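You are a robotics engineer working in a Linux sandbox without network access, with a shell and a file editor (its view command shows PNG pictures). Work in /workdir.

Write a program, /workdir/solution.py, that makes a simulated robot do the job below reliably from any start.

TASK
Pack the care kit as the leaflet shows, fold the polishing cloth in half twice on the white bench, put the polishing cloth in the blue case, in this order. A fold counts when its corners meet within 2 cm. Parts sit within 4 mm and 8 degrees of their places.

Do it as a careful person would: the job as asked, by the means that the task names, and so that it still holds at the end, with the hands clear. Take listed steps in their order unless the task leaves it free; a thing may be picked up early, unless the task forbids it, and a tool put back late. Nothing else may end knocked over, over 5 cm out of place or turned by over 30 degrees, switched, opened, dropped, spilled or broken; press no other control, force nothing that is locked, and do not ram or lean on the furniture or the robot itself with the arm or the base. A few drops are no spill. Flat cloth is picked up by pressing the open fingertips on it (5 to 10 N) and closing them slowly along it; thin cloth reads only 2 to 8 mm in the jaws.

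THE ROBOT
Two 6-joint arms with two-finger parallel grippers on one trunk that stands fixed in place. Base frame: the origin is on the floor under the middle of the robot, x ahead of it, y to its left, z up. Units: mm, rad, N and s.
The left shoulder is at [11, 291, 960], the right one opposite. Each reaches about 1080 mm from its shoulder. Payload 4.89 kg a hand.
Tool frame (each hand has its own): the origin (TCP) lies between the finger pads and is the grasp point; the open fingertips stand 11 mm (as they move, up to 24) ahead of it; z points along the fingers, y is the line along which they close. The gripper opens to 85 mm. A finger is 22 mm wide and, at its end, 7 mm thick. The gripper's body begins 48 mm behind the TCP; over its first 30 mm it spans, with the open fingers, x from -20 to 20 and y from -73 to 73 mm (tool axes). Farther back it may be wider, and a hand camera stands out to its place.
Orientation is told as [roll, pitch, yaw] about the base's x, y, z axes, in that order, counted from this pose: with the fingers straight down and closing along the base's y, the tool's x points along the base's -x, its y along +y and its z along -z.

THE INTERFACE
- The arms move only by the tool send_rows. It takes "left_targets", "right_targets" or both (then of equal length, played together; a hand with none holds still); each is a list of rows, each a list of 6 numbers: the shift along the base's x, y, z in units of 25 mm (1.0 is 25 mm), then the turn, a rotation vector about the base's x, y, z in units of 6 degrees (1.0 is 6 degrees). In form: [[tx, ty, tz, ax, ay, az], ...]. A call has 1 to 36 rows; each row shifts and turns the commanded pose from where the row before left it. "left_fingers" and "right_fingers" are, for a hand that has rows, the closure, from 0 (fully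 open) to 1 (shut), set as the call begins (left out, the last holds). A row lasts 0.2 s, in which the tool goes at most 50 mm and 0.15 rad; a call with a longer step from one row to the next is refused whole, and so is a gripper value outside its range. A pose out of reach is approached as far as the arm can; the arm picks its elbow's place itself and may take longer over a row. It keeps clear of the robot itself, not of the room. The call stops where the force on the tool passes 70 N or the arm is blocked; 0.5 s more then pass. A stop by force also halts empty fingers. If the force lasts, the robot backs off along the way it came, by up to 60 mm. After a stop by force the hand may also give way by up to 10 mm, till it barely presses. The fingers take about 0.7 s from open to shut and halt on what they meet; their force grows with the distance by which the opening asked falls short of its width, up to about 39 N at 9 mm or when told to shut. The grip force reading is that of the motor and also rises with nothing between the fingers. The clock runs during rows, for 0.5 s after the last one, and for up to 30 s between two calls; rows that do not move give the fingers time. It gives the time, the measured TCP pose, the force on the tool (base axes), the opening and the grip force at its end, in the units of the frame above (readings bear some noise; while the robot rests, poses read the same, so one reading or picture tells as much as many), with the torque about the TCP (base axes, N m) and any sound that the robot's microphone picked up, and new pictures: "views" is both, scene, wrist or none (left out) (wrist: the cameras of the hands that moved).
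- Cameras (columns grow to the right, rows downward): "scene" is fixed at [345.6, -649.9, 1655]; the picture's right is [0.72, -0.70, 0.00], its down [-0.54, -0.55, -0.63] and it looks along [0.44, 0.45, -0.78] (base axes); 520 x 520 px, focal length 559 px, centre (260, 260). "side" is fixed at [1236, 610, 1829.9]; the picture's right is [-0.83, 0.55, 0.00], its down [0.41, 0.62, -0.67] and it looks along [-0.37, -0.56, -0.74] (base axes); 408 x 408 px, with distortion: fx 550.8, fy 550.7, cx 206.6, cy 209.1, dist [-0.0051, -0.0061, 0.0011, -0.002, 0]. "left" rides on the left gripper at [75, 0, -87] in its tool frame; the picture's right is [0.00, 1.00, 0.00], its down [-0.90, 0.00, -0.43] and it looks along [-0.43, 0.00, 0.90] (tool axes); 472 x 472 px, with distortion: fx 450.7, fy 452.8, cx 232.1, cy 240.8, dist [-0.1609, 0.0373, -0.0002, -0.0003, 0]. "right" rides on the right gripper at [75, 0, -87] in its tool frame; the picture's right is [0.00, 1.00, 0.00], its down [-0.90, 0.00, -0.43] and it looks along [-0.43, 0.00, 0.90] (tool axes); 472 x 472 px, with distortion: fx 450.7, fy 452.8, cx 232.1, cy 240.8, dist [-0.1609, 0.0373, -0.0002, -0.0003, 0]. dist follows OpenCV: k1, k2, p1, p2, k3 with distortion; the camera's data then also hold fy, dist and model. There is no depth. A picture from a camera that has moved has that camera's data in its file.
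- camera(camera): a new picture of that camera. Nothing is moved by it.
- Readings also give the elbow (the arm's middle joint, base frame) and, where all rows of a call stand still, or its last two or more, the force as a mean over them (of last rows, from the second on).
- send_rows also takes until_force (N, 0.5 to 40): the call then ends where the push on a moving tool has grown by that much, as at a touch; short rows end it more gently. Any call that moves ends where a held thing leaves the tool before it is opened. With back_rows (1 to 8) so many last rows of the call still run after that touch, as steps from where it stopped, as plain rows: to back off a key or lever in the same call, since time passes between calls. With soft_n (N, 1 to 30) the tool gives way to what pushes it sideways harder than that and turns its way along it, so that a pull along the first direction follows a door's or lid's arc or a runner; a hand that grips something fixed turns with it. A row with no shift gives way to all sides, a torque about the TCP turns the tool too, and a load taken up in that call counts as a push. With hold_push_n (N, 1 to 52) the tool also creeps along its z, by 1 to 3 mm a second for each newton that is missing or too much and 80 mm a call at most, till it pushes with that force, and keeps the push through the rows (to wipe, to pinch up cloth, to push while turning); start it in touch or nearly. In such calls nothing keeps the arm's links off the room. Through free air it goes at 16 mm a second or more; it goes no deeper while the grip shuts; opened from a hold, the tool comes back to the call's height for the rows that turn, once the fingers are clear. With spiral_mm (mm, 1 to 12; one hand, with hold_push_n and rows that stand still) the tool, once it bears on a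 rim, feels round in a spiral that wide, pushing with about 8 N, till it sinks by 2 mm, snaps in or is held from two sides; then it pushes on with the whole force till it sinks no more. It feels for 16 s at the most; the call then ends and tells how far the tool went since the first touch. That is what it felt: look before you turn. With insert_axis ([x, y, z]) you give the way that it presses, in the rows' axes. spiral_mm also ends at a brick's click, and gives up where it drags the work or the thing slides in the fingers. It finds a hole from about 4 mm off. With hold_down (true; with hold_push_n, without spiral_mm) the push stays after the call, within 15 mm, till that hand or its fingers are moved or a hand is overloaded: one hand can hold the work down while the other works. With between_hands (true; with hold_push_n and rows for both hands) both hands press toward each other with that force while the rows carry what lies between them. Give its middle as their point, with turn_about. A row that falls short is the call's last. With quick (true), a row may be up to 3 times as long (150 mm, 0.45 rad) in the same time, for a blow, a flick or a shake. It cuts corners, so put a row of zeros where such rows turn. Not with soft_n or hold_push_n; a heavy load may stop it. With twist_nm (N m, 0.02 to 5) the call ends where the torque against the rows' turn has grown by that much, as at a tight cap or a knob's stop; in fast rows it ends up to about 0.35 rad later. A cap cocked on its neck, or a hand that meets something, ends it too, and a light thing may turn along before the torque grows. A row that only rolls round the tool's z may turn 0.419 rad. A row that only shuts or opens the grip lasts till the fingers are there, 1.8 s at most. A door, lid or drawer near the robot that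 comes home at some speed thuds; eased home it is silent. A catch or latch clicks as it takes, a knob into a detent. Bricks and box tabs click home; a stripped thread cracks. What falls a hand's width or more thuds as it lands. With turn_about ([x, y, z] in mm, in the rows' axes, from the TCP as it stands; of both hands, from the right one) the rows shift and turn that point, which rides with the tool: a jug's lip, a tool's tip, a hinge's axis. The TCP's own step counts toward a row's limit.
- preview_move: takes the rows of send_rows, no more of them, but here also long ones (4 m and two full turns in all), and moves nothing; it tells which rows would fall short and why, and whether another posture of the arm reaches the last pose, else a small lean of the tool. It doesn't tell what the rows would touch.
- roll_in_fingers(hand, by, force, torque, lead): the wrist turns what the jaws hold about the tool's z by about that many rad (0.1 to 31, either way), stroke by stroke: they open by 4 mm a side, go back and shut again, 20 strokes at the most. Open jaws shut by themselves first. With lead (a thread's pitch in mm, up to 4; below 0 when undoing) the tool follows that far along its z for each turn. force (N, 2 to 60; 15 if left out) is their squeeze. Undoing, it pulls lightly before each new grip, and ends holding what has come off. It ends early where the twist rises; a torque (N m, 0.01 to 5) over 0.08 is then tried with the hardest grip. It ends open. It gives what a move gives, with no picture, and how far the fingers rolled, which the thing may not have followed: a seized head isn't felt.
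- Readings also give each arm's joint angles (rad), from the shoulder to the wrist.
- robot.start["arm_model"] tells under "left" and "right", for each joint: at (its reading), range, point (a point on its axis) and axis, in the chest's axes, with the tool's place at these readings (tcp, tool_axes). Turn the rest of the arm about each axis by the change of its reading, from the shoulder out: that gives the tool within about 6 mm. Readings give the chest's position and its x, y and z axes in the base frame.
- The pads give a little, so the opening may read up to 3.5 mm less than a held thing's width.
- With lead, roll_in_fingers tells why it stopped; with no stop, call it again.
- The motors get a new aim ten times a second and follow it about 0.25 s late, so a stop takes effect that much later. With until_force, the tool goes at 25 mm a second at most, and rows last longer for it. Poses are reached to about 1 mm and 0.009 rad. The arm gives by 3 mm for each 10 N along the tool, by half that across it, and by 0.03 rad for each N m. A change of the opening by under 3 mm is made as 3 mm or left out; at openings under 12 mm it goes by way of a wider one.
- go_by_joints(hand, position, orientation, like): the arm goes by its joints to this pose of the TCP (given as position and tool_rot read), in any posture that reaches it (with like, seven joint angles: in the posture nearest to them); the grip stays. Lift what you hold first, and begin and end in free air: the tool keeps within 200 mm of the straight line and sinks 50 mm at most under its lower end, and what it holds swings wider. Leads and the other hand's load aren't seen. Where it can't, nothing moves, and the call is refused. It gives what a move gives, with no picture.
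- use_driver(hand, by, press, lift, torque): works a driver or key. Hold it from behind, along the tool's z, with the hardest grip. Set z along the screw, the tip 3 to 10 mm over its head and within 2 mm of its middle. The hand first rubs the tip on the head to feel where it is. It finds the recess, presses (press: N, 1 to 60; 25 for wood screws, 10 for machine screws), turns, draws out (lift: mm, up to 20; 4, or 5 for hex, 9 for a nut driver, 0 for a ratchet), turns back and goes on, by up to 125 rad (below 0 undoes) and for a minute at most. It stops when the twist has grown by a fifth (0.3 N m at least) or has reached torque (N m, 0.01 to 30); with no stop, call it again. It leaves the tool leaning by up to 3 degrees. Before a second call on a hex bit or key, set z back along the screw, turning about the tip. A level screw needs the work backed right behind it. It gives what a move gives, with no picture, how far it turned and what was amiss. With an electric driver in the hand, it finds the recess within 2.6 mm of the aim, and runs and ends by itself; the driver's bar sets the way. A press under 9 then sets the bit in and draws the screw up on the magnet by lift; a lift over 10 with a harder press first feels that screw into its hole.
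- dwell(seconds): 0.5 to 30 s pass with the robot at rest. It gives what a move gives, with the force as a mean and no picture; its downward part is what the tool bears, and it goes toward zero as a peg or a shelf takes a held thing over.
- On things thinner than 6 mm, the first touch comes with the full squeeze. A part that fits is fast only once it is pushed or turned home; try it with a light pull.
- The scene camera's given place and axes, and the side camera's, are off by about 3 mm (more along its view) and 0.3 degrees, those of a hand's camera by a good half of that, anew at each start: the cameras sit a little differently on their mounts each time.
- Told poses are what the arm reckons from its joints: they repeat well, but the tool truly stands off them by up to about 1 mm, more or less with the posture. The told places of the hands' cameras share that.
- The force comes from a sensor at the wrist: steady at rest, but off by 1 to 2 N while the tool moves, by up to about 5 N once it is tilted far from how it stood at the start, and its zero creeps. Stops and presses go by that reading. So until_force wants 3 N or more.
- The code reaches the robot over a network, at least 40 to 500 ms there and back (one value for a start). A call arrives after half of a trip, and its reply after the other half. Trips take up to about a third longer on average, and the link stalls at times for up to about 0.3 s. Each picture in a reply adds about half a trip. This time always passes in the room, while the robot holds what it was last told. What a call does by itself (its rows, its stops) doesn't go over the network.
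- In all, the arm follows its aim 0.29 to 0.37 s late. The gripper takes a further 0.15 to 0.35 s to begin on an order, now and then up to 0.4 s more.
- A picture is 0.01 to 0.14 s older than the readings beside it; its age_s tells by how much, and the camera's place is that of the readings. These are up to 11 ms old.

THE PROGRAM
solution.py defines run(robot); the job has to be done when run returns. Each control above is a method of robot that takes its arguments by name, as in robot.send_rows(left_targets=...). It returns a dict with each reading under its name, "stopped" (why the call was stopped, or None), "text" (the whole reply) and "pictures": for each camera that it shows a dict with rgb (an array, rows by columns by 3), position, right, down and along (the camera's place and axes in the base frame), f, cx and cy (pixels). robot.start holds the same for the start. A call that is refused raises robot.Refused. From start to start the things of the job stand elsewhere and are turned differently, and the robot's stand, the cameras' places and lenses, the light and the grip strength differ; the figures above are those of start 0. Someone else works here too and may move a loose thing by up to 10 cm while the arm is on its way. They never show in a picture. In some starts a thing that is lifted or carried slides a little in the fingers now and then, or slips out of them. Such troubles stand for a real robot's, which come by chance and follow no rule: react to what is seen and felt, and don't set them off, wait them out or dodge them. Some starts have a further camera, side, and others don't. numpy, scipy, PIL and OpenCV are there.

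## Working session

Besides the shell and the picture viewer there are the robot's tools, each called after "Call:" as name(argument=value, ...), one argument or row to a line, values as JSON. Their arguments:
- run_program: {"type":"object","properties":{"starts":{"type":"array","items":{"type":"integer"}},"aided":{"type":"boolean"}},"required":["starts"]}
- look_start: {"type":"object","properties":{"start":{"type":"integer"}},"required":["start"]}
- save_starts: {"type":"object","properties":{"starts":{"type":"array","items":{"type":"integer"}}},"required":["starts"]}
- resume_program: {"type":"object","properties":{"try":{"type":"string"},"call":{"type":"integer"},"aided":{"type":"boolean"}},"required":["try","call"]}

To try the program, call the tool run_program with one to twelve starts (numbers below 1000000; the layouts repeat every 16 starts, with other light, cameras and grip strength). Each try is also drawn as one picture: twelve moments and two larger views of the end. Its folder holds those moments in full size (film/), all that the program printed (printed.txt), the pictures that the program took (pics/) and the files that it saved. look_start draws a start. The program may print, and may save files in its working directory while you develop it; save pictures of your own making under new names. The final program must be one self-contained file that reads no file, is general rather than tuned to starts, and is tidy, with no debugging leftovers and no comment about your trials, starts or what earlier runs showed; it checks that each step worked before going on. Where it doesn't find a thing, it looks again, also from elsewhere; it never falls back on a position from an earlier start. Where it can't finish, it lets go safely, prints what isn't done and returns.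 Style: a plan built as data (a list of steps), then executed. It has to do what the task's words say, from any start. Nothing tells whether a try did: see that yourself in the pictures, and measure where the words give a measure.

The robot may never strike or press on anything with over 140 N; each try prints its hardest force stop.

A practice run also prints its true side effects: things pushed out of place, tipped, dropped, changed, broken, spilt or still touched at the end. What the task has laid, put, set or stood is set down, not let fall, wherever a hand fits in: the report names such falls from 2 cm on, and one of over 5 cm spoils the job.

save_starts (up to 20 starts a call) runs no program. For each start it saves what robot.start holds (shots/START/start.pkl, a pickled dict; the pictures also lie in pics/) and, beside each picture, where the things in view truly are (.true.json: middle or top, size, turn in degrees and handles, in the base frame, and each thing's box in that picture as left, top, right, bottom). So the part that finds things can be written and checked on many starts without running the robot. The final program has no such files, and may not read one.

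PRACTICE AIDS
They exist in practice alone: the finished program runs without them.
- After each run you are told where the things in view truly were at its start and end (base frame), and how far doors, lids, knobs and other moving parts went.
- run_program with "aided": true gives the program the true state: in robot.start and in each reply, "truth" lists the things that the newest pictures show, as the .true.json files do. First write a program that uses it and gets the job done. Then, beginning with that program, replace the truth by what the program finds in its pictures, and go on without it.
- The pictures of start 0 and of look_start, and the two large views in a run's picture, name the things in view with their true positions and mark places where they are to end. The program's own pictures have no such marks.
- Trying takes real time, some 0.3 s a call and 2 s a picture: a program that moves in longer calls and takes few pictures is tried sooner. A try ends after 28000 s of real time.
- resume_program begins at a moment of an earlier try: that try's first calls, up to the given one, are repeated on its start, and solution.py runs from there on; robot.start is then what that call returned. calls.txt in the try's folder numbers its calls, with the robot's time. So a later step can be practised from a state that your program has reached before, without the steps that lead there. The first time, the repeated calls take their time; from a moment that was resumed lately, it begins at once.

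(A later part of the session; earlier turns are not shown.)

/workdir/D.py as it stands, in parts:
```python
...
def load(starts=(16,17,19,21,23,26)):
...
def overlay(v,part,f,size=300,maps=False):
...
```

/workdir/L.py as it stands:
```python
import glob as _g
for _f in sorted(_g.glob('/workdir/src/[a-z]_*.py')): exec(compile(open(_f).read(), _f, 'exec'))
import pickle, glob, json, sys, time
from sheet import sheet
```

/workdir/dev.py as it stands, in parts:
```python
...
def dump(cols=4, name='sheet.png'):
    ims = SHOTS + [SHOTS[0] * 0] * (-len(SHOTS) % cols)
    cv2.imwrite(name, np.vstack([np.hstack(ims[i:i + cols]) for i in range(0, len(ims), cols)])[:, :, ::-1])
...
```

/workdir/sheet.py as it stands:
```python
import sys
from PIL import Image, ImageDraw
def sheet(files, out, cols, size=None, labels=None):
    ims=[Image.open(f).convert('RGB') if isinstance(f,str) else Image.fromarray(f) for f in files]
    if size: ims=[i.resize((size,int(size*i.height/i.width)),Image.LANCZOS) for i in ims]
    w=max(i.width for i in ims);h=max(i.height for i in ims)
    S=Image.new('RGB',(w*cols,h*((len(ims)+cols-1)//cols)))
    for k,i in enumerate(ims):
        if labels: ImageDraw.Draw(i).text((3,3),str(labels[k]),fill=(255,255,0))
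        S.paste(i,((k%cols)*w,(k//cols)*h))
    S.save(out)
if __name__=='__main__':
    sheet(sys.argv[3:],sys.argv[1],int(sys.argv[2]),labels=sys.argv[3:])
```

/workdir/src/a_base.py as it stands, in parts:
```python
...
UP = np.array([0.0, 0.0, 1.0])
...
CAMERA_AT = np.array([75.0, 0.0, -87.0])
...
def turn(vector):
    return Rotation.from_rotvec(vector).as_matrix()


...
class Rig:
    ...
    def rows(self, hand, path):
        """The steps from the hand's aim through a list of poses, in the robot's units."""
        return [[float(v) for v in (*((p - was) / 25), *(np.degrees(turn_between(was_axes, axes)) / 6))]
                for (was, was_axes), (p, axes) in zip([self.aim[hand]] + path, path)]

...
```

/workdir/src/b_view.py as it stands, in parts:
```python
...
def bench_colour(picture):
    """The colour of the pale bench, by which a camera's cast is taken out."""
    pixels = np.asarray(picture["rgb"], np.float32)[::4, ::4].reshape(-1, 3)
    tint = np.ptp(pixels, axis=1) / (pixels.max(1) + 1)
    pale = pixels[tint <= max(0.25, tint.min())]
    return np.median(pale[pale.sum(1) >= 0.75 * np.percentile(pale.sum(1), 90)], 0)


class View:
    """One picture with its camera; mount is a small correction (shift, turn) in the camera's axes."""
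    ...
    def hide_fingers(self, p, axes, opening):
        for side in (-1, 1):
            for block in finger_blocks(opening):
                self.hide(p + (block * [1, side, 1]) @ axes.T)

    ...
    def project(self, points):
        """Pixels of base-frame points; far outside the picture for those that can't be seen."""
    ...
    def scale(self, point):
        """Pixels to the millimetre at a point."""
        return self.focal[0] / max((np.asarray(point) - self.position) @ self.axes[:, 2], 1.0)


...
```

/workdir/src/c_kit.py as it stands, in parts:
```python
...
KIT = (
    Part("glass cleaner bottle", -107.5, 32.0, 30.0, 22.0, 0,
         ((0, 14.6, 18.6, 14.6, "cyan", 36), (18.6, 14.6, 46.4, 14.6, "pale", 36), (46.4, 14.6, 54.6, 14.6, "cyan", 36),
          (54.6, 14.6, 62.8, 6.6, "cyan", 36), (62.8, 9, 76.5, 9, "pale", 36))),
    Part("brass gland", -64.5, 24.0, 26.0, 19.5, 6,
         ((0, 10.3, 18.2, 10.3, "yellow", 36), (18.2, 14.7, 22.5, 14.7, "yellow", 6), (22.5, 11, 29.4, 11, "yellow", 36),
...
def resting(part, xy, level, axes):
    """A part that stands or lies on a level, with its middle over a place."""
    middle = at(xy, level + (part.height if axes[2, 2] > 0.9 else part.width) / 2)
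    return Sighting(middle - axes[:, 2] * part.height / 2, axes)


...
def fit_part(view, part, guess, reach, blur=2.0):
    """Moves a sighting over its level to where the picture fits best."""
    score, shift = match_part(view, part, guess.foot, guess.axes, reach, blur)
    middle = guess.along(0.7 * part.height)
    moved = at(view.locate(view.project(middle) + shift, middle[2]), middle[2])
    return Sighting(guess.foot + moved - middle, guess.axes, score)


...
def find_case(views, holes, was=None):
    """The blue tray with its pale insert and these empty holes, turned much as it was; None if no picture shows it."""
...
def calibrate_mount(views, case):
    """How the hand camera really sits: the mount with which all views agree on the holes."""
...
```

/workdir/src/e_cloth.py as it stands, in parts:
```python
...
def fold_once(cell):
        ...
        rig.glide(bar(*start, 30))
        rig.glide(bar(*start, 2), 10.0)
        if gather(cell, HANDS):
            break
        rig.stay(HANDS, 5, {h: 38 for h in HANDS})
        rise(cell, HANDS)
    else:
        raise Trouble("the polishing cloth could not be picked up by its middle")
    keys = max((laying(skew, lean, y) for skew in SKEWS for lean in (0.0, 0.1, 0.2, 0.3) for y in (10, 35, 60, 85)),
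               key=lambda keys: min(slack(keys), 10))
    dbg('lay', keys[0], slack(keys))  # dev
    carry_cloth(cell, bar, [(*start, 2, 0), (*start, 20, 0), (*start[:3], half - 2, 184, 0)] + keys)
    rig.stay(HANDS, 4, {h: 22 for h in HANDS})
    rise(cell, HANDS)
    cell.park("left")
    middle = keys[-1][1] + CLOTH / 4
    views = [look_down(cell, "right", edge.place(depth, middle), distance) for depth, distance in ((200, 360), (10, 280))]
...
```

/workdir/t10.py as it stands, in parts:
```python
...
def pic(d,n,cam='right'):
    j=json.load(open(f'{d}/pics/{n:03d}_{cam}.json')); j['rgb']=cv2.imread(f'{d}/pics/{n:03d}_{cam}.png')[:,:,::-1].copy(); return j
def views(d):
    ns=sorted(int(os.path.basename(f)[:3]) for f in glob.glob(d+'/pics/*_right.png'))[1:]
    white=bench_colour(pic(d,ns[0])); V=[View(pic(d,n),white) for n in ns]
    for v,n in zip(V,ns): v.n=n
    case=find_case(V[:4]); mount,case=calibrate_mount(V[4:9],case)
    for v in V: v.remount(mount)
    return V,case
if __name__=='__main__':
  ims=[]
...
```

Call:
run_program(
  starts=[57,61,73,77,89,93,48,52,53,63,50,55],
  aided=true,
)

```text
start 57: the program ran to its end; ended at 835 s after 382 calls; force stops 0; side effects: none; picture: runs/035_start57/film.png
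truly, at the start (base frame, mm): care case middle [794.0, -437.0, 752.0], turned -25.0 degrees; glass cleaner bottle middle [1016.0, -274.0, 778.0], turned 44.0 degrees; brass gland middle [648.0, -57.0, 759.0], turned -170.0 degrees; grease tub middle [921.0, -193.0, 758.0], turned 11.0 degrees; stopping plug middle [660.0, -155.0, 754.0], turned -44.0 degrees; drying capsule middle [702.0, -207.0, 761.0], turned 147.0 degrees; touch-up paint pot middle [810.0, -182.0, 758.0], turned -132.0 degrees; polishing cloth middle [831.0, 104.0, 741.0], its own corners [[658.0, 285.0, 741.0], [660.0, -56.0, 751.0], [995.0, -69.0, 741.0], [1000.0, 274.0, 741.0]], 100% lying open; white bench top [957.0, -50.0, 740.0], turned -90.0 degrees; blue case top [781.0, -465.0, 744.0], turned -25.0 degrees
truly, at the end (base frame, mm): care case middle [794.0, -437.0, 752.0], turned -25.0 degrees; glass cleaner bottle middle [1016.0, -256.0, 755.0], turned 157.0 degrees; brass gland middle [782.0, -309.0, 763.0], turned 156.0 degrees; grease tub middle [822.0, -325.0, 762.0], turned -24.0 degrees; stopping plug middle [771.0, -476.0, 756.0], turned 25.0 degrees; drying capsule middle [899.0, -363.0, 765.0], turned -166.0 degrees; touch-up paint pot middle [939.0, -381.0, 762.0], turned -156.0 degrees; polishing cloth middle [773.0, -461.0, 754.0], its own corners [[743.0, -348.0, 745.0], [747.0, -352.0, 752.0], [735.0, -355.0, 748.0], [738.0, -355.0, 747.0]], 25% lying open; white bench top [957.0, -50.0, 740.0], turned -90.0 degrees; blue case top [781.0, -465.0, 744.0], turned -25.0 degrees
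The kit is packed, and the folded cloth is in the case.

start 61: the program ran to its end; ended at 864 s after 409 calls; force stops 0; side effects: none; picture: runs/035_start61/film.png
truly, at the start (base frame, mm): care case middle [845.0, -394.0, 752.0], turned 13.0 degrees; glass cleaner bottle middle [1003.0, -133.0, 778.0], turned -73.0 degrees; brass gland middle [712.0, -182.0, 759.0], turned 64.0 degrees; grease tub middle [887.0, -150.0, 758.0], turned -94.0 degrees; stopping plug middle [640.0, -299.0, 754.0], turned 34.0 degrees; drying capsule middle [619.0, -121.0, 761.0], turned 158.0 degrees; touch-up paint pot middle [774.0, -173.0, 758.0], turned 161.0 degrees; polishing cloth middle [833.0, 112.0, 741.0], its own corners [[646.0, 279.0, 741.0], [670.0, -64.0, 741.0], [1011.0, -47.0, 741.0], [987.0, 295.0, 741.0]], 100% lying open; white bench top [957.0, -50.0, 740.0], turned -90.0 degrees; blue case top [852.0, -424.0, 744.0], turned 13.0 degrees
truly, at the end (base frame, mm): care case middle [845.0, -394.0, 752.0], turned 13.0 degrees; glass cleaner bottle middle [714.0, -309.0, 782.0], turned -89.0 degrees; brass gland middle [718.0, -179.0, 753.0], turned -166.0 degrees; grease tub middle [798.0, -289.0, 762.0], turned 13.0 degrees; stopping plug middle [841.0, -280.0, 758.0], turned 13.0 degrees; drying capsule middle [883.0, -270.0, 765.0], turned 62.0 degrees; touch-up paint pot middle [925.0, -260.0, 762.0], turned 144.0 degrees; polishing cloth middle [846.0, -427.0, 749.0], its own corners [[748.0, -363.0, 745.0], [751.0, -360.0, 751.0], [744.0, -368.0, 748.0], [747.0, -371.0, 747.0]], 27% lying open; white bench top [957.0, -50.0, 740.0], turned -90.0 degrees; blue case top [852.0, -424.0, 744.0], turned 13.0 degrees
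The kit is packed, and the folded cloth is in the case.

start 73: the program ran to its end; ended at 688 s after 339 calls; force stops 0; side effects: none; picture: runs/035_start73/film.png
truly, at the start (base frame, mm): care case middle [794.0, -437.0, 752.0], turned -25.0 degrees; glass cleaner bottle middle [1016.0, -274.0, 778.0], turned 44.0 degrees; brass gland middle [648.0, -57.0, 759.0], turned -170.0 degrees; grease tub middle [921.0, -193.0, 758.0], turned 11.0 degrees; stopping plug middle [660.0, -155.0, 754.0], turned -44.0 degrees; drying capsule middle [702.0, -207.0, 761.0], turned 147.0 degrees; touch-up paint pot middle [810.0, -182.0, 758.0], turned -132.0 degrees; polishing cloth middle [831.0, 104.0, 741.0], its own corners [[658.0, 285.0, 741.0], [660.0, -56.0, 751.0], [995.0, -69.0, 741.0], [1000.0, 274.0, 741.0]], 100% lying open; white bench top [957.0, -50.0, 740.0], turned -90.0 degrees; blue case top [781.0, -465.0, 744.0], turned -25.0 degrees
truly, at the end (base frame, mm): care case middle [794.0, -437.0, 752.0], turned -25.0 degrees; glass cleaner bottle middle [743.0, -291.0, 782.0], turned 49.0 degrees; brass gland middle [783.0, -309.0, 763.0], turned 155.0 degrees; grease tub middle [822.0, -326.0, 762.0], turned -21.0 degrees; stopping plug middle [862.0, -345.0, 758.0], turned -24.0 degrees; drying capsule middle [899.0, -363.0, 765.0], turned 153.0 degrees; touch-up paint pot middle [877.0, -104.0, 755.0], turned -167.0 degrees; polishing cloth middle [775.0, -462.0, 749.0], its own corners [[737.0, -349.0, 745.0], [743.0, -353.0, 751.0], [732.0, -354.0, 748.0], [735.0, -356.0, 747.0]], 26% lying open; white bench top [957.0, -50.0, 740.0], turned -90.0 degrees; blue case top [781.0, -465.0, 744.0], turned -25.0 degrees
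The kit is packed, and the folded cloth is in the case.

start 77: the program ran to its end; ended at 824 s after 433 calls; force stops 0; side effects: none; picture: runs/035_start77/film.png
truly, at the start (base frame, mm): care case middle [845.0, -394.0, 752.0], turned 13.0 degrees; glass cleaner bottle middle [1003.0, -133.0, 778.0], turned -73.0 degrees; brass gland middle [712.0, -182.0, 759.0], turned 64.0 degrees; grease tub middle [887.0, -150.0, 758.0], turned -94.0 degrees; stopping plug middle [640.0, -299.0, 754.0], turned 34.0 degrees; drying capsule middle [619.0, -121.0, 761.0], turned 158.0 degrees; touch-up paint pot middle [774.0, -173.0, 758.0], turned 161.0 degrees; polishing cloth middle [833.0, 112.0, 741.0], its own corners [[646.0, 279.0, 741.0], [670.0, -64.0, 741.0], [1011.0, -47.0, 741.0], [987.0, 295.0, 741.0]], 100% lying open; white bench top [957.0, -50.0, 740.0], turned -90.0 degrees; blue case top [852.0, -424.0, 744.0], turned 13.0 degrees
truly, at the end (base frame, mm): care case middle [845.0, -394.0, 752.0], turned 13.0 degrees; glass cleaner bottle middle [725.0, -307.0, 784.0], turned 24.0 degrees; brass gland middle [757.0, -299.0, 763.0], turned 13.0 degrees; grease tub middle [799.0, -290.0, 762.0], turned 13.0 degrees; stopping plug middle [850.0, -424.0, 756.0], turned 140.0 degrees; drying capsule middle [883.0, -270.0, 765.0], turned 66.0 degrees; touch-up paint pot middle [925.0, -262.0, 762.0], turned 144.0 degrees; polishing cloth middle [845.0, -426.0, 755.0], its own corners [[748.0, -358.0, 745.0], [757.0, -355.0, 751.0], [750.0, -365.0, 748.0], [749.0, -365.0, 747.0]], 25% lying open; white bench top [957.0, -50.0, 740.0], turned -90.0 degrees; blue case top [852.0, -424.0, 744.0], turned 13.0 degrees
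The kit is packed, and the folded cloth is in the case.

start 89: the program ran to its end; ended at 863 s after 401 calls; force stops 0; side effects: none; picture: runs/035_start89/film.png
truly, at the start (base frame, mm): care case middle [794.0, -437.0, 752.0], turned -25.0 degrees; glass cleaner bottle middle [1016.0, -274.0, 778.0], turned 44.0 degrees; brass gland middle [648.0, -57.0, 759.0], turned -170.0 degrees; grease tub middle [921.0, -193.0, 758.0], turned 11.0 degrees; stopping plug middle [660.0, -155.0, 754.0], turned -44.0 degrees; drying capsule middle [702.0, -207.0, 761.0], turned 147.0 degrees; touch-up paint pot middle [810.0, -182.0, 758.0], turned -132.0 degrees; polishing cloth middle [831.0, 104.0, 741.0], its own corners [[658.0, 285.0, 741.0], [660.0, -56.0, 751.0], [995.0, -69.0, 741.0], [1000.0, 274.0, 741.0]], 100% lying open; white bench top [957.0, -50.0, 740.0], turned -90.0 degrees; blue case top [781.0, -465.0, 744.0], turned -25.0 degrees
truly, at the end (base frame, mm): care case middle [794.0, -437.0, 752.0], turned -25.0 degrees; glass cleaner bottle middle [744.0, -292.0, 782.0], turned 49.0 degrees; brass gland middle [773.0, -467.0, 757.0], turned -173.0 degrees; grease tub middle [823.0, -327.0, 762.0], turned -23.0 degrees; stopping plug middle [861.0, -346.0, 758.0], turned -24.0 degrees; drying capsule middle [712.0, -204.0, 753.0], turned 4.0 degrees; touch-up paint pot middle [939.0, -381.0, 762.0], turned -155.0 degrees; polishing cloth middle [772.0, -462.0, 757.0], its own corners [[737.0, -352.0, 745.0], [742.0, -356.0, 750.0], [730.0, -358.0, 749.0], [735.0, -358.0, 747.0]], 24% lying open; white bench top [957.0, -50.0, 740.0], turned -90.0 degrees; blue case top [781.0, -465.0, 744.0], turned -25.0 degrees
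The kit is packed, and the folded cloth is in the case.

start 93: the program ran to its end; ended at 596 s after 313 calls; force stops 0; side effects: none; picture: runs/035_start93/film.png
truly, at the start (base frame, mm): care case middle [845.0, -394.0, 752.0], turned 13.0 degrees; glass cleaner bottle middle [1003.0, -133.0, 778.0], turned -73.0 degrees; brass gland middle [712.0, -182.0, 759.0], turned 64.0 degrees; grease tub middle [887.0, -150.0, 758.0], turned -94.0 degrees; stopping plug middle [640.0, -299.0, 754.0], turned 34.0 degrees; drying capsule middle [619.0, -121.0, 761.0], turned 158.0 degrees; touch-up paint pot middle [774.0, -173.0, 758.0], turned 161.0 degrees; polishing cloth middle [833.0, 112.0, 741.0], its own corners [[646.0, 279.0, 741.0], [670.0, -64.0, 741.0], [1011.0, -47.0, 741.0], [987.0, 295.0, 741.0]], 100% lying open; white bench top [957.0, -50.0, 740.0], turned -90.0 degrees; blue case top [852.0, -424.0, 744.0], turned 13.0 degrees
truly, at the end (base frame, mm): care case middle [845.0, -394.0, 752.0], turned 13.0 degrees; glass cleaner bottle middle [714.0, -309.0, 782.0], turned -90.0 degrees; brass gland middle [757.0, -299.0, 763.0], turned 13.0 degrees; grease tub middle [800.0, -291.0, 762.0], turned 13.0 degrees; stopping plug middle [841.0, -280.0, 758.0], turned 12.0 degrees; drying capsule middle [883.0, -271.0, 765.0], turned 67.0 degrees; touch-up paint pot middle [925.0, -261.0, 762.0], turned -125.0 degrees; polishing cloth middle [847.0, -425.0, 749.0], its own corners [[745.0, -362.0, 745.0], [757.0, -358.0, 751.0], [746.0, -368.0, 749.0], [747.0, -366.0, 747.0]], 27% lying open; white bench top [957.0, -50.0, 740.0], turned -90.0 degrees; blue case top [852.0, -424.0, 744.0], turned 13.0 degrees
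The kit is packed, and the folded cloth is in the case.

start 48: the program ran to its end; ended at 585 s after 268 calls; force stops 0; side effects: none; picture: runs/035_start48/film.png
truly, at the start (base frame, mm): care case middle [815.0, -401.0, 752.0], turned -85.0 degrees; glass cleaner bottle middle [970.0, -164.0, 778.0], turned -120.0 degrees; brass gland middle [699.0, -196.0, 759.0], turned -137.0 degrees; grease tub middle [870.0, -186.0, 758.0], turned 66.0 degrees; stopping plug middle [612.0, -363.0, 754.0], turned 4.0 degrees; drying capsule middle [622.0, -228.0, 761.0], turned 98.0 degrees; touch-up paint pot middle [768.0, -155.0, 758.0], turned 46.0 degrees; polishing cloth middle [798.0, 104.0, 741.0], its own corners [[606.0, 265.0, 741.0], [640.0, -77.0, 741.0], [980.0, -50.0, 741.0], [947.0, 291.0, 741.0]], 100% lying open; white bench top [907.0, -50.0, 740.0], turned -90.0 degrees; blue case top [784.0, -404.0, 744.0], turned -85.0 degrees
truly, at the end (base frame, mm): care case middle [815.0, -401.0, 752.0], turned -85.0 degrees; glass cleaner bottle middle [938.0, -150.0, 755.0], turned 14.0 degrees; brass gland middle [921.0, -327.0, 763.0], turned 155.0 degrees; grease tub middle [925.0, -370.0, 762.0], turned -84.0 degrees; stopping plug middle [928.0, -413.0, 758.0], turned -25.0 degrees; drying capsule middle [932.0, -456.0, 765.0], turned 87.0 degrees; touch-up paint pot middle [936.0, -498.0, 762.0], turned 35.0 degrees; polishing cloth middle [779.0, -398.0, 749.0], its own corners [[858.0, -308.0, 745.0], [857.0, -313.0, 751.0], [851.0, -305.0, 749.0], [850.0, -310.0, 747.0]], 26% lying open; white bench top [907.0, -50.0, 740.0], turned -90.0 degrees; blue case top [784.0, -404.0, 744.0], turned -85.0 degrees
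The kit is packed, and the folded cloth is in the case.

start 52: the program ran to its end; ended at 683 s after 333 calls; force stops 0; side effects: none; picture: runs/035_start52/film.png
truly, at the start (base frame, mm): care case middle [771.0, -457.0, 752.0], turned -157.0 degrees; glass cleaner bottle middle [796.0, -159.0, 778.0], turned 46.0 degrees; brass gland middle [953.0, -211.0, 759.0], turned -60.0 degrees; grease tub middle [891.0, -194.0, 758.0], turned -55.0 degrees; stopping plug middle [663.0, -172.0, 754.0], turned -176.0 degrees; drying capsule middle [667.0, -226.0, 761.0], turned 141.0 degrees; touch-up paint pot middle [809.0, -236.0, 758.0], turned 78.0 degrees; polishing cloth middle [768.0, 102.0, 741.0], its own corners [[569.0, 254.0, 741.0], [618.0, -86.0, 741.0], [957.0, -44.0, 741.0], [908.0, 296.0, 741.0]], 100% lying open; white bench top [907.0, -50.0, 740.0], turned -90.0 degrees; blue case top [758.0, -429.0, 744.0], turned -157.0 degrees
truly, at the end (base frame, mm): care case middle [771.0, -457.0, 752.0], turned -157.0 degrees; glass cleaner bottle middle [913.0, -518.0, 782.0], turned 42.0 degrees; brass gland middle [767.0, -431.0, 757.0], turned 90.0 degrees; grease tub middle [836.0, -551.0, 762.0], turned -156.0 degrees; stopping plug middle [794.0, -569.0, 758.0], turned 143.0 degrees; drying capsule middle [756.0, -585.0, 765.0], turned 75.0 degrees; touch-up paint pot middle [718.0, -573.0, 772.0], turned 157.0 degrees; polishing cloth middle [755.0, -432.0, 757.0], its own corners [[652.0, -398.0, 745.0], [658.0, -384.0, 749.0], [652.0, -394.0, 749.0], [653.0, -394.0, 747.0]], 24% lying open; white bench top [907.0, -50.0, 740.0], turned -90.0 degrees; blue case top [758.0, -429.0, 744.0], turned -157.0 degrees
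The kit is packed, and the folded cloth is in the case.

start 53: the program ran to its end; ended at 547 s after 249 calls; force stops 0; side effects: none; picture: runs/035_start53/film.png
truly, at the start (base frame, mm): care case middle [730.0, -358.0, 752.0], turned 28.0 degrees; glass cleaner bottle middle [884.0, -10.0, 778.0], turned -70.0 degrees; brass gland middle [593.0, -16.0, 759.0], turned 21.0 degrees; grease tub middle [903.0, -93.0, 758.0], turned 141.0 degrees; stopping plug middle [598.0, -73.0, 754.0], turned -85.0 degrees; drying capsule middle [718.0, -105.0, 761.0], turned -62.0 degrees; touch-up paint pot middle [793.0, -41.0, 758.0], turned -95.0 degrees; polishing cloth middle [728.0, 262.0, 741.0], its own corners [[524.0, 407.0, 741.0], [585.0, 69.0, 741.0], [922.0, 122.0, 741.0], [862.0, 460.0, 741.0]], 100% lying open; white bench top [857.0, 100.0, 740.0], turned -90.0 degrees; blue case top [745.0, -385.0, 744.0], turned 28.0 degrees
truly, at the end (base frame, mm): care case middle [730.0, -358.0, 752.0], turned 28.0 degrees; glass cleaner bottle middle [583.0, -308.0, 782.0], turned -88.0 degrees; brass gland middle [621.0, -288.0, 763.0], turned -33.0 degrees; grease tub middle [659.0, -269.0, 762.0], turned 28.0 degrees; stopping plug middle [697.0, -248.0, 758.0], turned -92.0 degrees; drying capsule middle [734.0, -227.0, 765.0], turned -139.0 degrees; touch-up paint pot middle [773.0, -208.0, 762.0], turned -98.0 degrees; polishing cloth middle [741.0, -389.0, 750.0], its own corners [[628.0, -352.0, 745.0], [633.0, -350.0, 751.0], [629.0, -359.0, 748.0], [632.0, -356.0, 747.0]], 26% lying open; white bench top [857.0, 100.0, 740.0], turned -90.0 degrees; blue case top [745.0, -385.0, 744.0], turned 28.0 degrees
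The kit is packed, and the folded cloth is in the case.

start 63: the program ran to its end; ended at 723 s after 364 calls; force stops 0; side effects: none; picture: runs/035_start63/film.png
truly, at the start (base frame, mm): care case middle [654.0, -444.0, 752.0], turned 87.0 degrees; glass cleaner bottle middle [676.0, -207.0, 778.0], turned -46.0 degrees; brass gland middle [416.0, -237.0, 759.0], turned -67.0 degrees; grease tub middle [556.0, -254.0, 758.0], turned -23.0 degrees; stopping plug middle [490.0, -138.0, 754.0], turned -103.0 degrees; drying capsule middle [468.0, -261.0, 761.0], turned -65.0 degrees; touch-up paint pot middle [451.0, -45.0, 758.0], turned 17.0 degrees; polishing cloth middle [652.0, 76.0, 741.0], its own corners [[460.0, 236.0, 741.0], [494.0, -105.0, 741.0], [835.0, -78.0, 741.0], [801.0, 264.0, 741.0]], 100% lying open; white bench top [757.0, -50.0, 740.0], turned -90.0 degrees; blue case top [685.0, -446.0, 744.0], turned 87.0 degrees
truly, at the end (base frame, mm): care case middle [654.0, -444.0, 752.0], turned 87.0 degrees; glass cleaner bottle middle [537.0, -545.0, 782.0], turned -79.0 degrees; brass gland middle [539.0, -502.0, 763.0], turned -93.0 degrees; grease tub middle [541.0, -460.0, 762.0], turned 87.0 degrees; stopping plug middle [684.0, -445.0, 756.0], turned -45.0 degrees; drying capsule middle [545.0, -373.0, 765.0], turned -67.0 degrees; touch-up paint pot middle [548.0, -332.0, 762.0], turned -16.0 degrees; polishing cloth middle [685.0, -438.0, 755.0], its own corners [[778.0, -363.0, 745.0], [774.0, -371.0, 751.0], [766.0, -362.0, 748.0], [768.0, -362.0, 747.0]], 25% lying open; white bench top [757.0, -50.0, 740.0], turned -90.0 degrees; blue case top [685.0, -446.0, 744.0], turned 87.0 degrees
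The kit is packed, and the folded cloth is in the case.

start 50: the program ran to its end; ended at 620 s after 326 calls; force stops 0; side effects: none; picture: runs/035_start50/film.png
truly, at the start (base frame, mm): care case middle [700.0, -384.0, 752.0], turned 85.0 degrees; glass cleaner bottle middle [508.0, -124.0, 778.0], turned -10.0 degrees; brass gland middle [578.0, -185.0, 759.0], turned -127.0 degrees; grease tub middle [732.0, -196.0, 758.0], turned 38.0 degrees; stopping plug middle [501.0, -244.0, 754.0], turned 58.0 degrees; drying capsule middle [671.0, -187.0, 761.0], turned 70.0 degrees; touch-up paint pot middle [767.0, -130.0, 758.0], turned -59.0 degrees; polishing cloth middle [673.0, 155.0, 741.0], its own corners [[532.0, 362.0, 741.0], [471.0, 24.0, 741.0], [806.0, -43.0, 741.0], [867.0, 295.0, 741.0]], 100% lying open; white bench top [807.0, 0.0, 740.0], turned -90.0 degrees; blue case top [731.0, -387.0, 744.0], turned 85.0 degrees
truly, at the end (base frame, mm): care case middle [700.0, -384.0, 752.0], turned 85.0 degrees; glass cleaner bottle middle [579.0, -482.0, 782.0], turned -53.0 degrees; brass gland middle [583.0, -438.0, 763.0], turned 145.0 degrees; grease tub middle [586.0, -396.0, 762.0], turned 86.0 degrees; stopping plug middle [591.0, -353.0, 758.0], turned -95.0 degrees; drying capsule middle [669.0, -186.0, 753.0], turned -158.0 degrees; touch-up paint pot middle [599.0, -268.0, 762.0], turned -34.0 degrees; polishing cloth middle [730.0, -384.0, 749.0], its own corners [[827.0, -310.0, 745.0], [822.0, -315.0, 751.0], [816.0, -309.0, 749.0], [816.0, -307.0, 747.0]], 26% lying open; white bench top [807.0, 0.0, 740.0], turned -90.0 degrees; blue case top [731.0, -387.0, 744.0], turned 85.0 degrees
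The kit is packed, and the folded cloth is in the case.

start 55: the program ran to its end; ended at 468 s after 252 calls; force stops 0; side effects: none; picture: runs/035_start55/film.png
truly, at the start (base frame, mm): care case middle [656.0, -445.0, 752.0], turned 1.0 degrees; glass cleaner bottle middle [845.0, -246.0, 778.0], turned -112.0 degrees; brass gland middle [688.0, -246.0, 759.0], turned 56.0 degrees; grease tub middle [819.0, -182.0, 758.0], turned -77.0 degrees; stopping plug middle [733.0, -193.0, 754.0], turned 159.0 degrees; drying capsule middle [868.0, -390.0, 761.0], turned 100.0 degrees; touch-up paint pot middle [559.0, -234.0, 758.0], turned 43.0 degrees; polishing cloth middle [650.0, 48.0, 741.0], its own corners [[459.0, 210.0, 741.0], [491.0, -132.0, 741.0], [832.0, -107.0, 741.0], [800.0, 235.0, 741.0]], 100% lying open; white bench top [807.0, -100.0, 740.0], turned -90.0 degrees; blue case top [657.0, -476.0, 744.0], turned 1.0 degrees
truly, at the end (base frame, mm): care case middle [656.0, -445.0, 752.0], turned 1.0 degrees; glass cleaner bottle middle [546.0, -336.0, 782.0], turned -80.0 degrees; brass gland middle [588.0, -334.0, 763.0], turned 1.0 degrees; grease tub middle [632.0, -334.0, 762.0], turned 2.0 degrees; stopping plug middle [675.0, -333.0, 758.0], turned -179.0 degrees; drying capsule middle [717.0, -332.0, 765.0], turned 11.0 degrees; touch-up paint pot middle [760.0, -331.0, 762.0], turned 124.0 degrees; polishing cloth middle [650.0, -475.0, 749.0], its own corners [[567.0, -391.0, 745.0], [573.0, -388.0, 751.0], [565.0, -395.0, 748.0], [565.0, -399.0, 747.0]], 26% lying open; white bench top [807.0, -100.0, 740.0], turned -90.0 degrees; blue case top [656.0, -476.0, 744.0], turned 1.0 degrees
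The kit is packed, and the folded cloth is in the case.
```

```bash
cd /workdir; python3 - <<'EOF'
import glob,re
for d in sorted(glob.glob('runs/035_*')):
    L=open(d+'/log.txt').read().split('\n'); o=[d[-2:]]
    for l in L:
        if l.startswith('lay '): o.append(l[4:])
        if l.startswith('fold1'): o.append('f1 '+l[l.index('[['):l.index(' d01')].split('],',1)[1])
        if l.startswith('FOLD2'): o.append('F2 '+l[l.index('[['):l.index(' d01')]+l[l.index(' ALL'):l.index(' open')])
        if l.startswith('CASE'): o.append(l[l.index('ALL'):l.index(' open')])
        if l.startswith('faces'): o.append(l[6:])
    print(' | '.join(o))
EOF
for s in 57 61 48; do echo == $s; awk '/LOST/{f=1} f{print} /PACKFAIL|^seated/{f=0}' runs/035_start$s/log.txt | cut -c1-150 | grep -v "^best.* 1 " | head -24; done
```

```text
48 | [211.0 225 0.04 155.0 184 0.10] 16.1 | f1 [-348,-11,-15],[-8,-2,-2]] | 2.30 2.90 | F2 [[7,-1,9],[-2,-8,6],[2,-9,3]] ALL 12 | 4.00 | ALL 10
50 | [271.0 225 0.04 155.0 184 0.00] 35.5 | f1 [-350,-14,-8],[-7,-5,-2]] | 2.20 3.00 | F2 [[7,-2,9],[2,-12,6],[0,-11,3]] ALL 14 | 4.10 | ALL 12
52 | [241.0 225 0.04 155.0 184 0.20] 16.5 | f1 [-352,-8,-8],[-9,0,-2]] | 2.30 2.30 | F2 [[10,-1,9],[2,-7,5],[3,-7,3]] ALL 13 | 3.90 | ALL 16
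53 | [241.0 225 0.04 155.0 184 0.00] 15.1 | f1 [-351,-13,-6],[-8,-4,-2]] | 2.90 2.90 | F2 [[6,-2,8],[-1,-8,5],[3,-7,3]] ALL 10 | 4.30 | ALL 10
55 | [271.0 225 0.04 155.0 184 0.00] 34.7 | f1 [-350,-11,-7],[-7,-5,-2]] | 2.30 2.70 | F2 [[7,1,9],[1,-5,5],[1,-8,3]] ALL 12 | 4.20 | ALL 14
57 | [211.0 225 0.04 155.0 184 0.30] 14.3 | f1 [-349,-17,-10],[-7,-2,-2]] | 2.50 2.90 | F2 [[7,-3,9],[-1,-11,4],[1,-10,3]] ALL 12 | 4.00 | ALL 13
61 | [211.0 225 0.04 155.0 184 0.30] 14.3 | f1 [-349,-12,-10],[-7,-1,-2]] | 2.30 2.90 | F2 [[7,1,9],[-1,-5,5],[1,-9,3]] ALL 13 | 4.00 | ALL 12
63 | [241.0 225 0.04 155.0 184 0.00] 104.5 | f1 [-351,-16,-5],[-8,-3,-2]] | 2.30 2.90 | F2 [[6,-2,8],[-2,-11,5],[2,-8,3]] ALL 12 | 4.00 | ALL 12
73 | [211.0 225 0.04 155.0 184 0.30] 14.4 | f1 [-351,-13,-11],[-9,2,-2]] | 2.30 3.10 | F2 [[9,-1,10],[-1,-6,5],[2,-6,4]] ALL 13 | 4.40 | ALL 11
77 | [211.0 225 0.04 155.0 184 0.30] 14.4 | f1 [-351,-10,-5],[-7,-1,-2]] | 2.30 2.90 | F2 [[7,-2,8],[-1,-10,4],[1,-9,3]] ALL 12 | 4.00 | ALL 13
89 | [191.0 225 0.04 155.0 184 0.30] 26.9 | f1 [-351,-12,-12],[-9,2,-2]] | 2.40 2.70 | F2 [[7,-4,8],[-2,-10,4],[2,-7,3]] ALL 12 | 4.10 | ALL 12
93 | [191.0 225 0.04 155.0 184 0.30] 27.2 | f1 [-355,-7,-3],[-11,5,-1]] | 2.40 2.80 | F2 [[12,-2,10],[-1,-8,5],[4,-7,4]] ALL 16 | 4.00 | ALL 15
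== 57
LOST None
   truth {'name': 'glass cleaner bottle', 'centre': [1016.0, -256.0, 755.0], 'size': [30.0, 30.0, 76.0], 'yaw': 157.0, 'tilt': 90, 'foot_top_z': [735.
close glass cleaner bottle [975.0 -283.9 798.2] False 0.17
best glass cleaner bottle 12 [1000.9 -289.4 755.0] 0.64
close glass cleaner bottle [1001.9 -290.8 755.0] False 0.67
best glass cleaner bottle 12 [1001.3 -288.9 755.0] 0.64
   LYING False [1.44 0.18 0.00] 66.0 0.67 true tilt 90
PACKFAIL the glass cleaner bottle is out of reach
LOST None
   truth {'name': 'stopping plug', 'centre': [770.0, -477.0, 755.0], 'size': [23.0, 27.0, 29.0], 'yaw': 34.0, 'tilt': 82, 'foot_top_z': [742.0, 769.0]
close stopping plug [824.0 -462.1 817.5] False 0.12
best stopping plug 12 None 0.42
best stopping plug 12 [710.8 166.2 740.0] 0.51
best drying capsule 12 [706.0 -207.3 740.0] 0.52
best stopping plug 12 [777.7 357.7 740.0] 0.51
best drying capsule 12 [705.6 -206.4 740.0] 0.59
close stopping plug [769.3 308.9 740.0] True 0.00
best stopping plug 12 None 0.42
best stopping plug 12 [704.0 165.8 740.0] 0.51
best drying capsule 12 [705.9 -207.0 740.0] 0.53
best stopping plug 12 [776.5 357.2 740.0] 0.51
best drying capsule 12 [705.8 -206.3 740.0] 0.59
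close stopping plug [771.3 310.6 740.0] True 0.00
best stopping plug 12 None 0.42
== 61
LOST None
   truth {'name': 'brass gland', 'centre': [718.0, -179.0, 753.0], 'size': [26.0, 30.0, 38.0], 'yaw': -166.0, 'tilt': 90, 'foot_top_z': [734.0, 772.0]
close brass gland [698.9 -227.2 813.8] False 0.09
best brass gland 12 None 0.42
best brass gland 12 [721.4 -199.7 753.0] 0.45
best stopping plug 12 [639.8 -300.2 740.0] 0.73
best drying capsule 12 [620.2 -119.4 740.0] 0.50
best brass gland 12 [721.4 -199.7 753.0] 0.46
best stopping plug 12 [640.1 -299.3 740.0] 0.73
best drying capsule 12 [620.5 -122.1 740.0] 0.59
close brass gland [723.6 -198.4 753.0] False 0.46
best brass gland 12 None 0.42
best brass gland 12 [721.3 -199.3 753.0] 0.45
best stopping plug 12 [639.8 -299.9 740.0] 0.72
best drying capsule 12 [620.4 -119.3 740.0] 0.48
best touch-up paint pot 12 [775.1 -173.4 740.0] 0.79
best brass gland 12 [721.3 -199.3 753.0] 0.47
best stopping plug 12 [639.8 -299.9 740.0] 0.72
best drying capsule 12 [620.7 -121.8 740.0] 0.60
best touch-up paint pot 12 [775.1 -173.4 740.0] 0.79
close brass gland [723.9 -198.4 753.0] False 0.46
best brass gland 12 None 0.42
best brass gland 12 [720.6 -199.0 753.0] 0.43
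best stopping plug 12 [639.7 -299.9 740.0] 0.73
== 48
LOST None
   truth {'name': 'glass cleaner bottle', 'centre': [938.0, -150.0, 755.0], 'size': [30.0, 30.0, 76.0], 'yaw': 14.0, 'tilt': 90, 'foot_top_z': [734.0,
close glass cleaner bottle [917.6 -186.8 807.8] False 0.13
best glass cleaner bottle 12 [944.1 -184.4 755.0] 0.50
   LYING False [0.89 0.73 0.00] 102.0 0.59 true tilt 90
PACKFAIL the glass cleaner bottle is out of reach
LOST stopped in row 4 (right hand): the held thing left the tool; the commanded pose is now the measured one
   truth {'name': 'brass gland', 'centre': [713.0, -205.0, 759.0], 'size': [26.0, 30.0, 38.0], 'yaw': -143.0, 'tilt': 0, 'foot_top_z': [740.0, 778.0]}
close brass gland [767.2 -216.7 834.5] True 0.06
best brass gland 12 [712.5 -204.6 740.0] 0.74
close brass gland [712.5 -204.5 740.0] True 0.69
best brass gland 12 [712.7 -204.3 740.0] 0.72
brass gland [712.5 -204.5 740.0] 0.69 [0.14 0.00 44.0] turned_seats
pre [0.52 -0.35 0.00] 0.86 -0.72
at [0.25 0.04 0.00] 0.80 [0.35 -0.05 0.10]
width -0.10 38.8 [0.00 -0.20 0.30]
held [-0.31 0.01 1.00] 0.70
   truly held off [-0.60 0.70 -0.10] tilt 0
hole [0.13 -0.14] 0.60
down -0.20 True [-0.10 -0.20 0.90]
seated [0.36 -0.73 0.00] 0.84 0.24
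```

```bash
cd /workdir && sed -i 's/for skew in SKEWS/for skew in (60, 40, 20, 0)/' src/e_cloth.py && grep -A1 "LOST stopped" runs/035*/log.txt | cut -c1-200; cat > t13.py <<'EOF'
from t10 import *
import L; L.dbg=lambda *a: None
def unhand(v,w=85):
    R=v.told[1]@np.array([[0,1,0],[-0.9023,0,-0.4311],[-0.4311,0,0.9023]]); v.hide_fingers(v.told[0]-R@CAMERA_AT,R,w)
def cases(run):
    out=[]
    for d in sorted(glob.glob(f'runs/{run}_*')):
        txt=open(d+'/log.txt').read()
        T=[eval(m) for m in re.findall(r'LOST None\n   truth (\{.*\})',txt)]
        sc=sorted(int(os.path.basename(f)[:3]) for f in glob.glob(d+'/pics/*_scene.png'))[1:]
        ev=[m for m in re.findall(r'(LOST \w+|PACKFAIL)',txt)]
        ns=sorted(int(os.path.basename(f)[:3]) for f in glob.glob(d+'/pics/*_right.png'))[1:]
        white=bench_colour(pic(d,ns[0])); V=[View(pic(d,n),white) for n in ns[:13]]
        case=find_case(V[:4],KIT); mount,case=calibrate_mount(V[4:],case)
        for n,t in zip([n for n,e in zip(sc,ev) if e=='LOST None'],T):
            W=[View(pic(d,k),white,mount) for k in [k for k in ns if k>n][:3]]
            for v in W: unhand(v)
            out.append((d[-2:],t,W,case))
    return out
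if __name__=='__main__':
    C=cases('035'); pickle.dump(C,open('lying.pkl','wb')); rows=[]
    for s,t,W,case in C:
        print(s,t['name'],t['centre'],t['tilt'],t['yaw'])
        ims=[]
        for v in W:
            c=np.array(t['centre']); u=v.project(c); k=2.0/v.scale(c)
            im=cv2.warpAffine(np.uint8(np.clip(v.rgb*190,0,255)),np.array([[k,0,80-u[0]*k],[0,k,80-u[1]*k]]),(160,160),flags=cv2.INTER_CUBIC)[::-1,::-1].copy()
            cv2.putText(im,s,(2,12),0,0.45,(255,0,255),1); ims.append(im)
        rows.append(np.hstack(ims))
    while len(rows)%3: rows.append(rows[0]*0)
    cv2.imwrite('v/a.png',np.vstack([np.hstack(rows[i:i+3]) for i in range(0,len(rows),3)])[:,:,::-1])
EOF
python3 t13.py
```

```text
runs/035_start48/log.txt:LOST stopped in row 4 (right hand): the held thing left the tool; the commanded pose is now the measured one
runs/035_start48/log.txt-   truth {'name': 'brass gland', 'centre': [713.0, -205.0, 759.0], 'size': [26.0, 30.0, 38.0], 'yaw': -143.0, 'tilt': 0, 'foot_top_z': [740.0, 778.0]}
--
runs/035_start52/log.txt:LOST stopped in row 13 (right hand): the held thing left the tool; the commanded pose is now the measured one
runs/035_start52/log.txt-   truth {'name': 'touch-up paint pot', 'centre': [718.0, -573.0, 772.0], 'size': [30.0, 30.0, 36.0], 'yaw': 157.0, 'tilt': 90, 'foot_top_z': [751.0, 793.0]}
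48 glass cleaner bottle [938.0, -150.0, 755.0] 90 14.0
50 drying capsule [669.0, -186.0, 753.0] 90 -158.0
52 brass gland [767.0, -431.0, 757.0] 90 77.0
53 grease tub [894.0, -115.0, 758.0] 0 -105.0
55 touch-up paint pot [655.0, -502.0, 762.0] 0 93.0
57 glass cleaner bottle [1016.0, -256.0, 755.0] 90 157.0
57 stopping plug [770.0, -477.0, 755.0] 82 34.0
61 brass gland [718.0, -179.0, 753.0] 90 -166.0
61 drying capsule [847.0, -424.0, 757.0] 90 -174.0
63 stopping plug [528.0, -147.0, 752.0] 90 -58.0
73 grease tub [900.0, -221.0, 758.0] 0 75.0
73 touch-up paint pot [877.0, -104.0, 755.0] 89 -167.0
77 glass cleaner bottle [846.0, -405.0, 759.0] 90 0.0
77 stopping plug [633.0, -272.0, 752.0] 90 -156.0
89 brass gland [773.0, -467.0, 757.0] 90 -173.0
89 drying capsule [712.0, -204.0, 753.0] 90 4.0
93 grease tub [856.0, -451.0, 762.0] 0 54.0
93 touch-up paint pot [783.0, -198.0, 758.0] 0 -108.0
```

View /workdir/v/a.png

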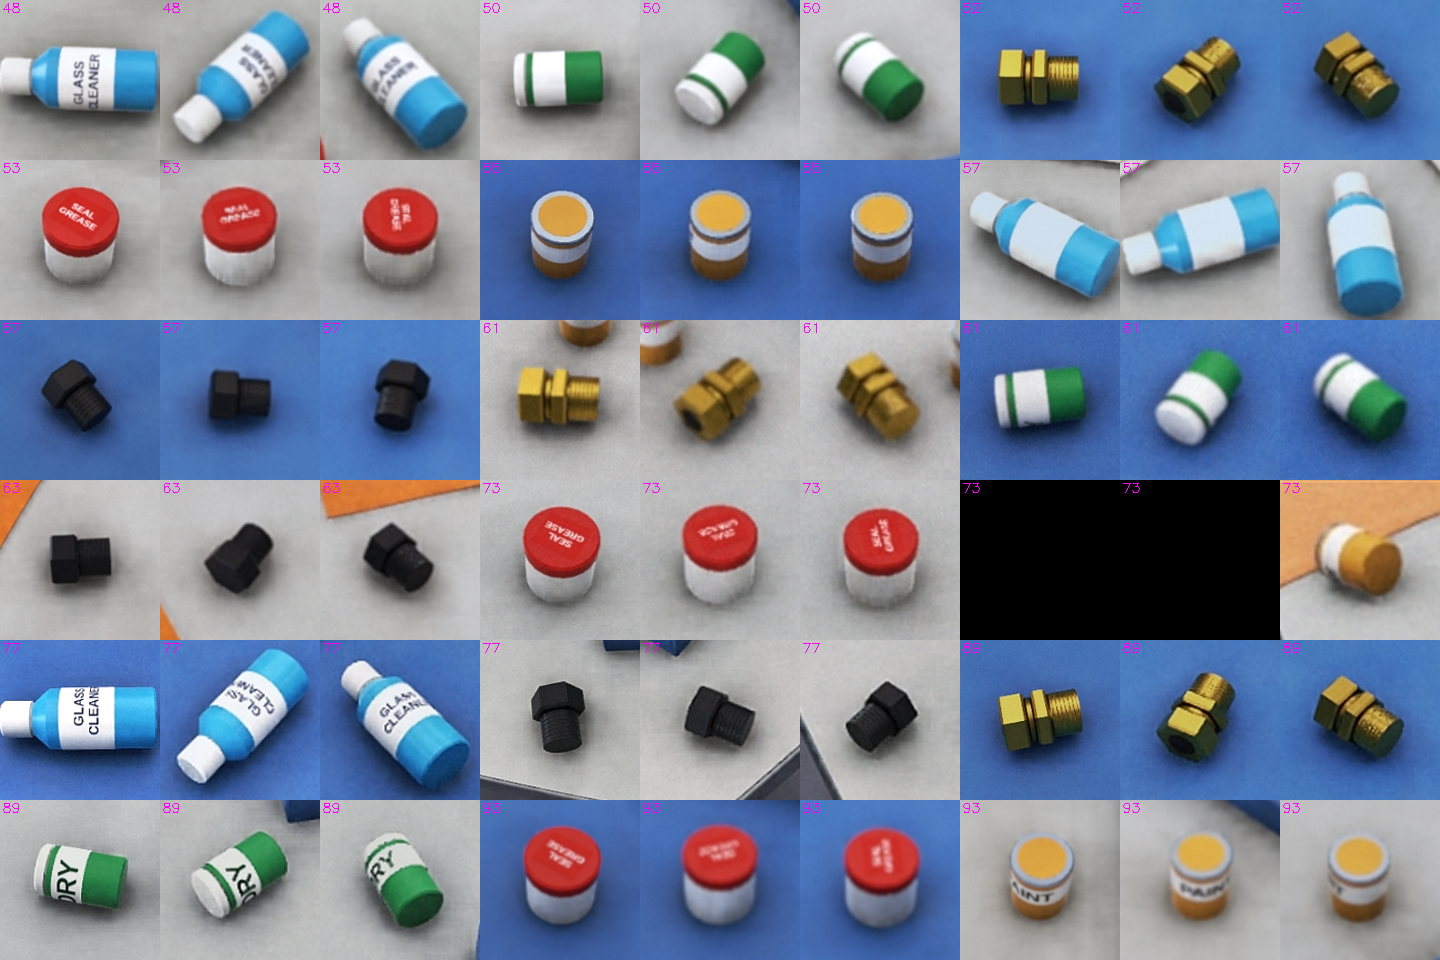

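```bash
cd /workdir && cat > t14.py <<'EOF'
from t13 import *
C=pickle.load(open('lying.pkl','rb')); rows=[]
P={p.name:p for p in KIT}
for s,t,W,case in C:
    part=P[t['name']]; c=np.array(t['centre']); level=740 if c[2]-(part.width if t['tilt']>45 else part.height)/2<742.5 else 744
    def joint(axes,blur):
        fs=[fit_part(v,part,resting(part,c,level,axes),5.0,blur) for v in W]; return np.mean([f.score for f in fs]),fs
    out=[]
    for blur in (2.0,4.0):
        sc=[joint(turn(a*UP)@turn([np.pi/2,0,0])@turn([0,0,np.pi/6]),blur) for a in np.radians(np.arange(0,360,6))]
        k=int(np.argmax([x[0] for x in sc])); up=joint(np.eye(3),blur)
        out.append('lying %d %s flip %.2f off15 %.2f up %s'%(6*k,np.round([f.score for f in sc[k][1]],2),max(sc[(k+j)%60][0] for j in range(27,34)),sc[(k+2)%60][0],np.round([f.score for f in up[1]],2)))
    print(s,t['name'][:8],t['tilt'],' || '.join(out))
    if t['tilt']>45 and sc[k][0]>0.3: rows.append(np.hstack([overlay(v,part,f,160,maps=(i==2)) for i,(v,f) in enumerate(zip(W,sc[k][1]))]))
while len(rows)%3: rows.append(rows[0]*0)
cv2.imwrite('v/a.png',np.vstack([np.hstack(rows[i:i+3]) for i in range(0,len(rows),3)])[:,:,::-1])
EOF
python3 t14.py
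```

```text
48 glass cl 90 lying 192 [0.62 0.6  0.66] flip 0.17 off15 0.36 up [0.04 0.1  0.04] || lying 192 [0.79 0.77 0.84] flip 0.25 off15 0.53 up [0.08 0.14 0.11]
50 drying c 90 lying 204 [0.62 0.67 0.44] flip 0.24 off15 0.30 up [0.13 0.08 0.12] || lying 204 [0.74 0.86 0.7 ] flip 0.32 off15 0.53 up [0.15 0.09 0.28]
52 brass gl 90 lying 180 [0.2  0.18 0.18] flip 0.17 off15 0.12 up [0.1  0.08 0.06] || lying 180 [0.27 0.26 0.21] flip 0.24 off15 0.19 up [0.12 0.1  0.13]
53 grease t 0 lying 78 [0.38 0.44 0.21] flip 0.08 off15 0.34 up [0.84 0.81 0.84] || lying 144 [0.47 0.29 0.68] flip 0.18 off15 0.44 up [0.91 0.9  0.92]
55 touch-up 0 lying 216 [0.14 0.18 0.07] flip 0.11 off15 0.12 up [0.71 0.55 0.44] || lying 216 [0.21 0.26 0.12] flip 0.12 off15 0.17 up [0.83 0.75 0.69]
57 glass cl 90 lying 156 [0.65 0.66 0.66] flip 0.11 off15 0.35 up [0.08 0.09 0.08] || lying 156 [0.8  0.81 0.83] flip 0.16 off15 0.54 up [0.1  0.12 0.15]
57 stopping 82 lying 120 [0.49 0.44 0.27] flip 0.27 off15 0.28 up [0.24 0.22 0.3 ] || lying 120 [0.64 0.63 0.45] flip 0.36 off15 0.48 up [0.34 0.24 0.46]
61 brass gl 90 lying 192 [0.52 0.56 0.54] flip 0.29 off15 0.28 up [0.07 0.08 0.07] || lying 192 [0.66 0.71 0.71] flip 0.41 off15 0.48 up [0.14 0.15 0.14]
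61 drying c 90 lying 186 [0.63 0.75 0.57] flip 0.28 off15 0.39 up [0.15 0.07 0.1 ] || lying 186 [0.74 0.85 0.72] flip 0.31 off15 0.57 up [0.16 0.08 0.18]
63 stopping 90 lying 210 [0.59 0.63 0.63] flip 0.42 off15 0.40 up [0.22 0.31 0.3 ] || lying 210 [0.72 0.79 0.77] flip 0.56 off15 0.60 up [0.29 0.42 0.45]
73 grease t 0 lying 150 [0.26 0.19 0.58] flip 0.15 off15 0.31 up [0.84 0.82 0.81] || lying 66 [0.49 0.64 0.27] flip 0.14 off15 0.46 up [0.92 0.91 0.9 ]
73 touch-up 89 lying 198 [0.   0.   0.42] flip 0.03 off15 0.09 up [0.   0.   0.14] || lying 192 [0.   0.   0.63] flip 0.04 off15 0.18 up [0.   0.   0.26]
77 glass cl 90 lying 180 [0.6  0.65 0.57] flip 0.16 off15 0.32 up [0.03 0.12 0.06] || lying 180 [0.76 0.82 0.75] flip 0.20 off15 0.47 up [0.06 0.18 0.11]
77 stopping 90 lying 114 [0.7  0.69 0.63] flip 0.45 off15 0.40 up [0.37 0.25 0.21] || lying 114 [0.83 0.8  0.77] flip 0.53 off15 0.58 up [0.52 0.34 0.34]
89 brass gl 90 lying 354 [0.19 0.15 0.19] flip 0.17 off15 0.11 up [0.08 0.07 0.07] || lying 354 [0.27 0.19 0.28] flip 0.23 off15 0.18 up [0.09 0.14 0.12]
89 drying c 90 lying 186 [0.67 0.69 0.49] flip 0.26 off15 0.37 up [0.11 0.17 0.16] || lying 186 [0.75 0.79 0.69] flip 0.34 off15 0.50 up [0.13 0.2  0.32]
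93 grease t 0 lying 84 [0.59 0.28 0.31] flip 0.06 off15 0.37 up [0.41 0.28 0.3 ] || lying 84 [0.68 0.34 0.34] flip 0.09 off15 0.44 up [0.65 0.53 0.52]
93 touch-up 0 lying 288 [0.18 0.12 0.1 ] flip 0.11 off15 0.11 up [0.83 0.58 0.52] || lying 288 [0.25 0.18 0.17] flip 0.16 off15 0.17 up [0.91 0.83 0.79]
```

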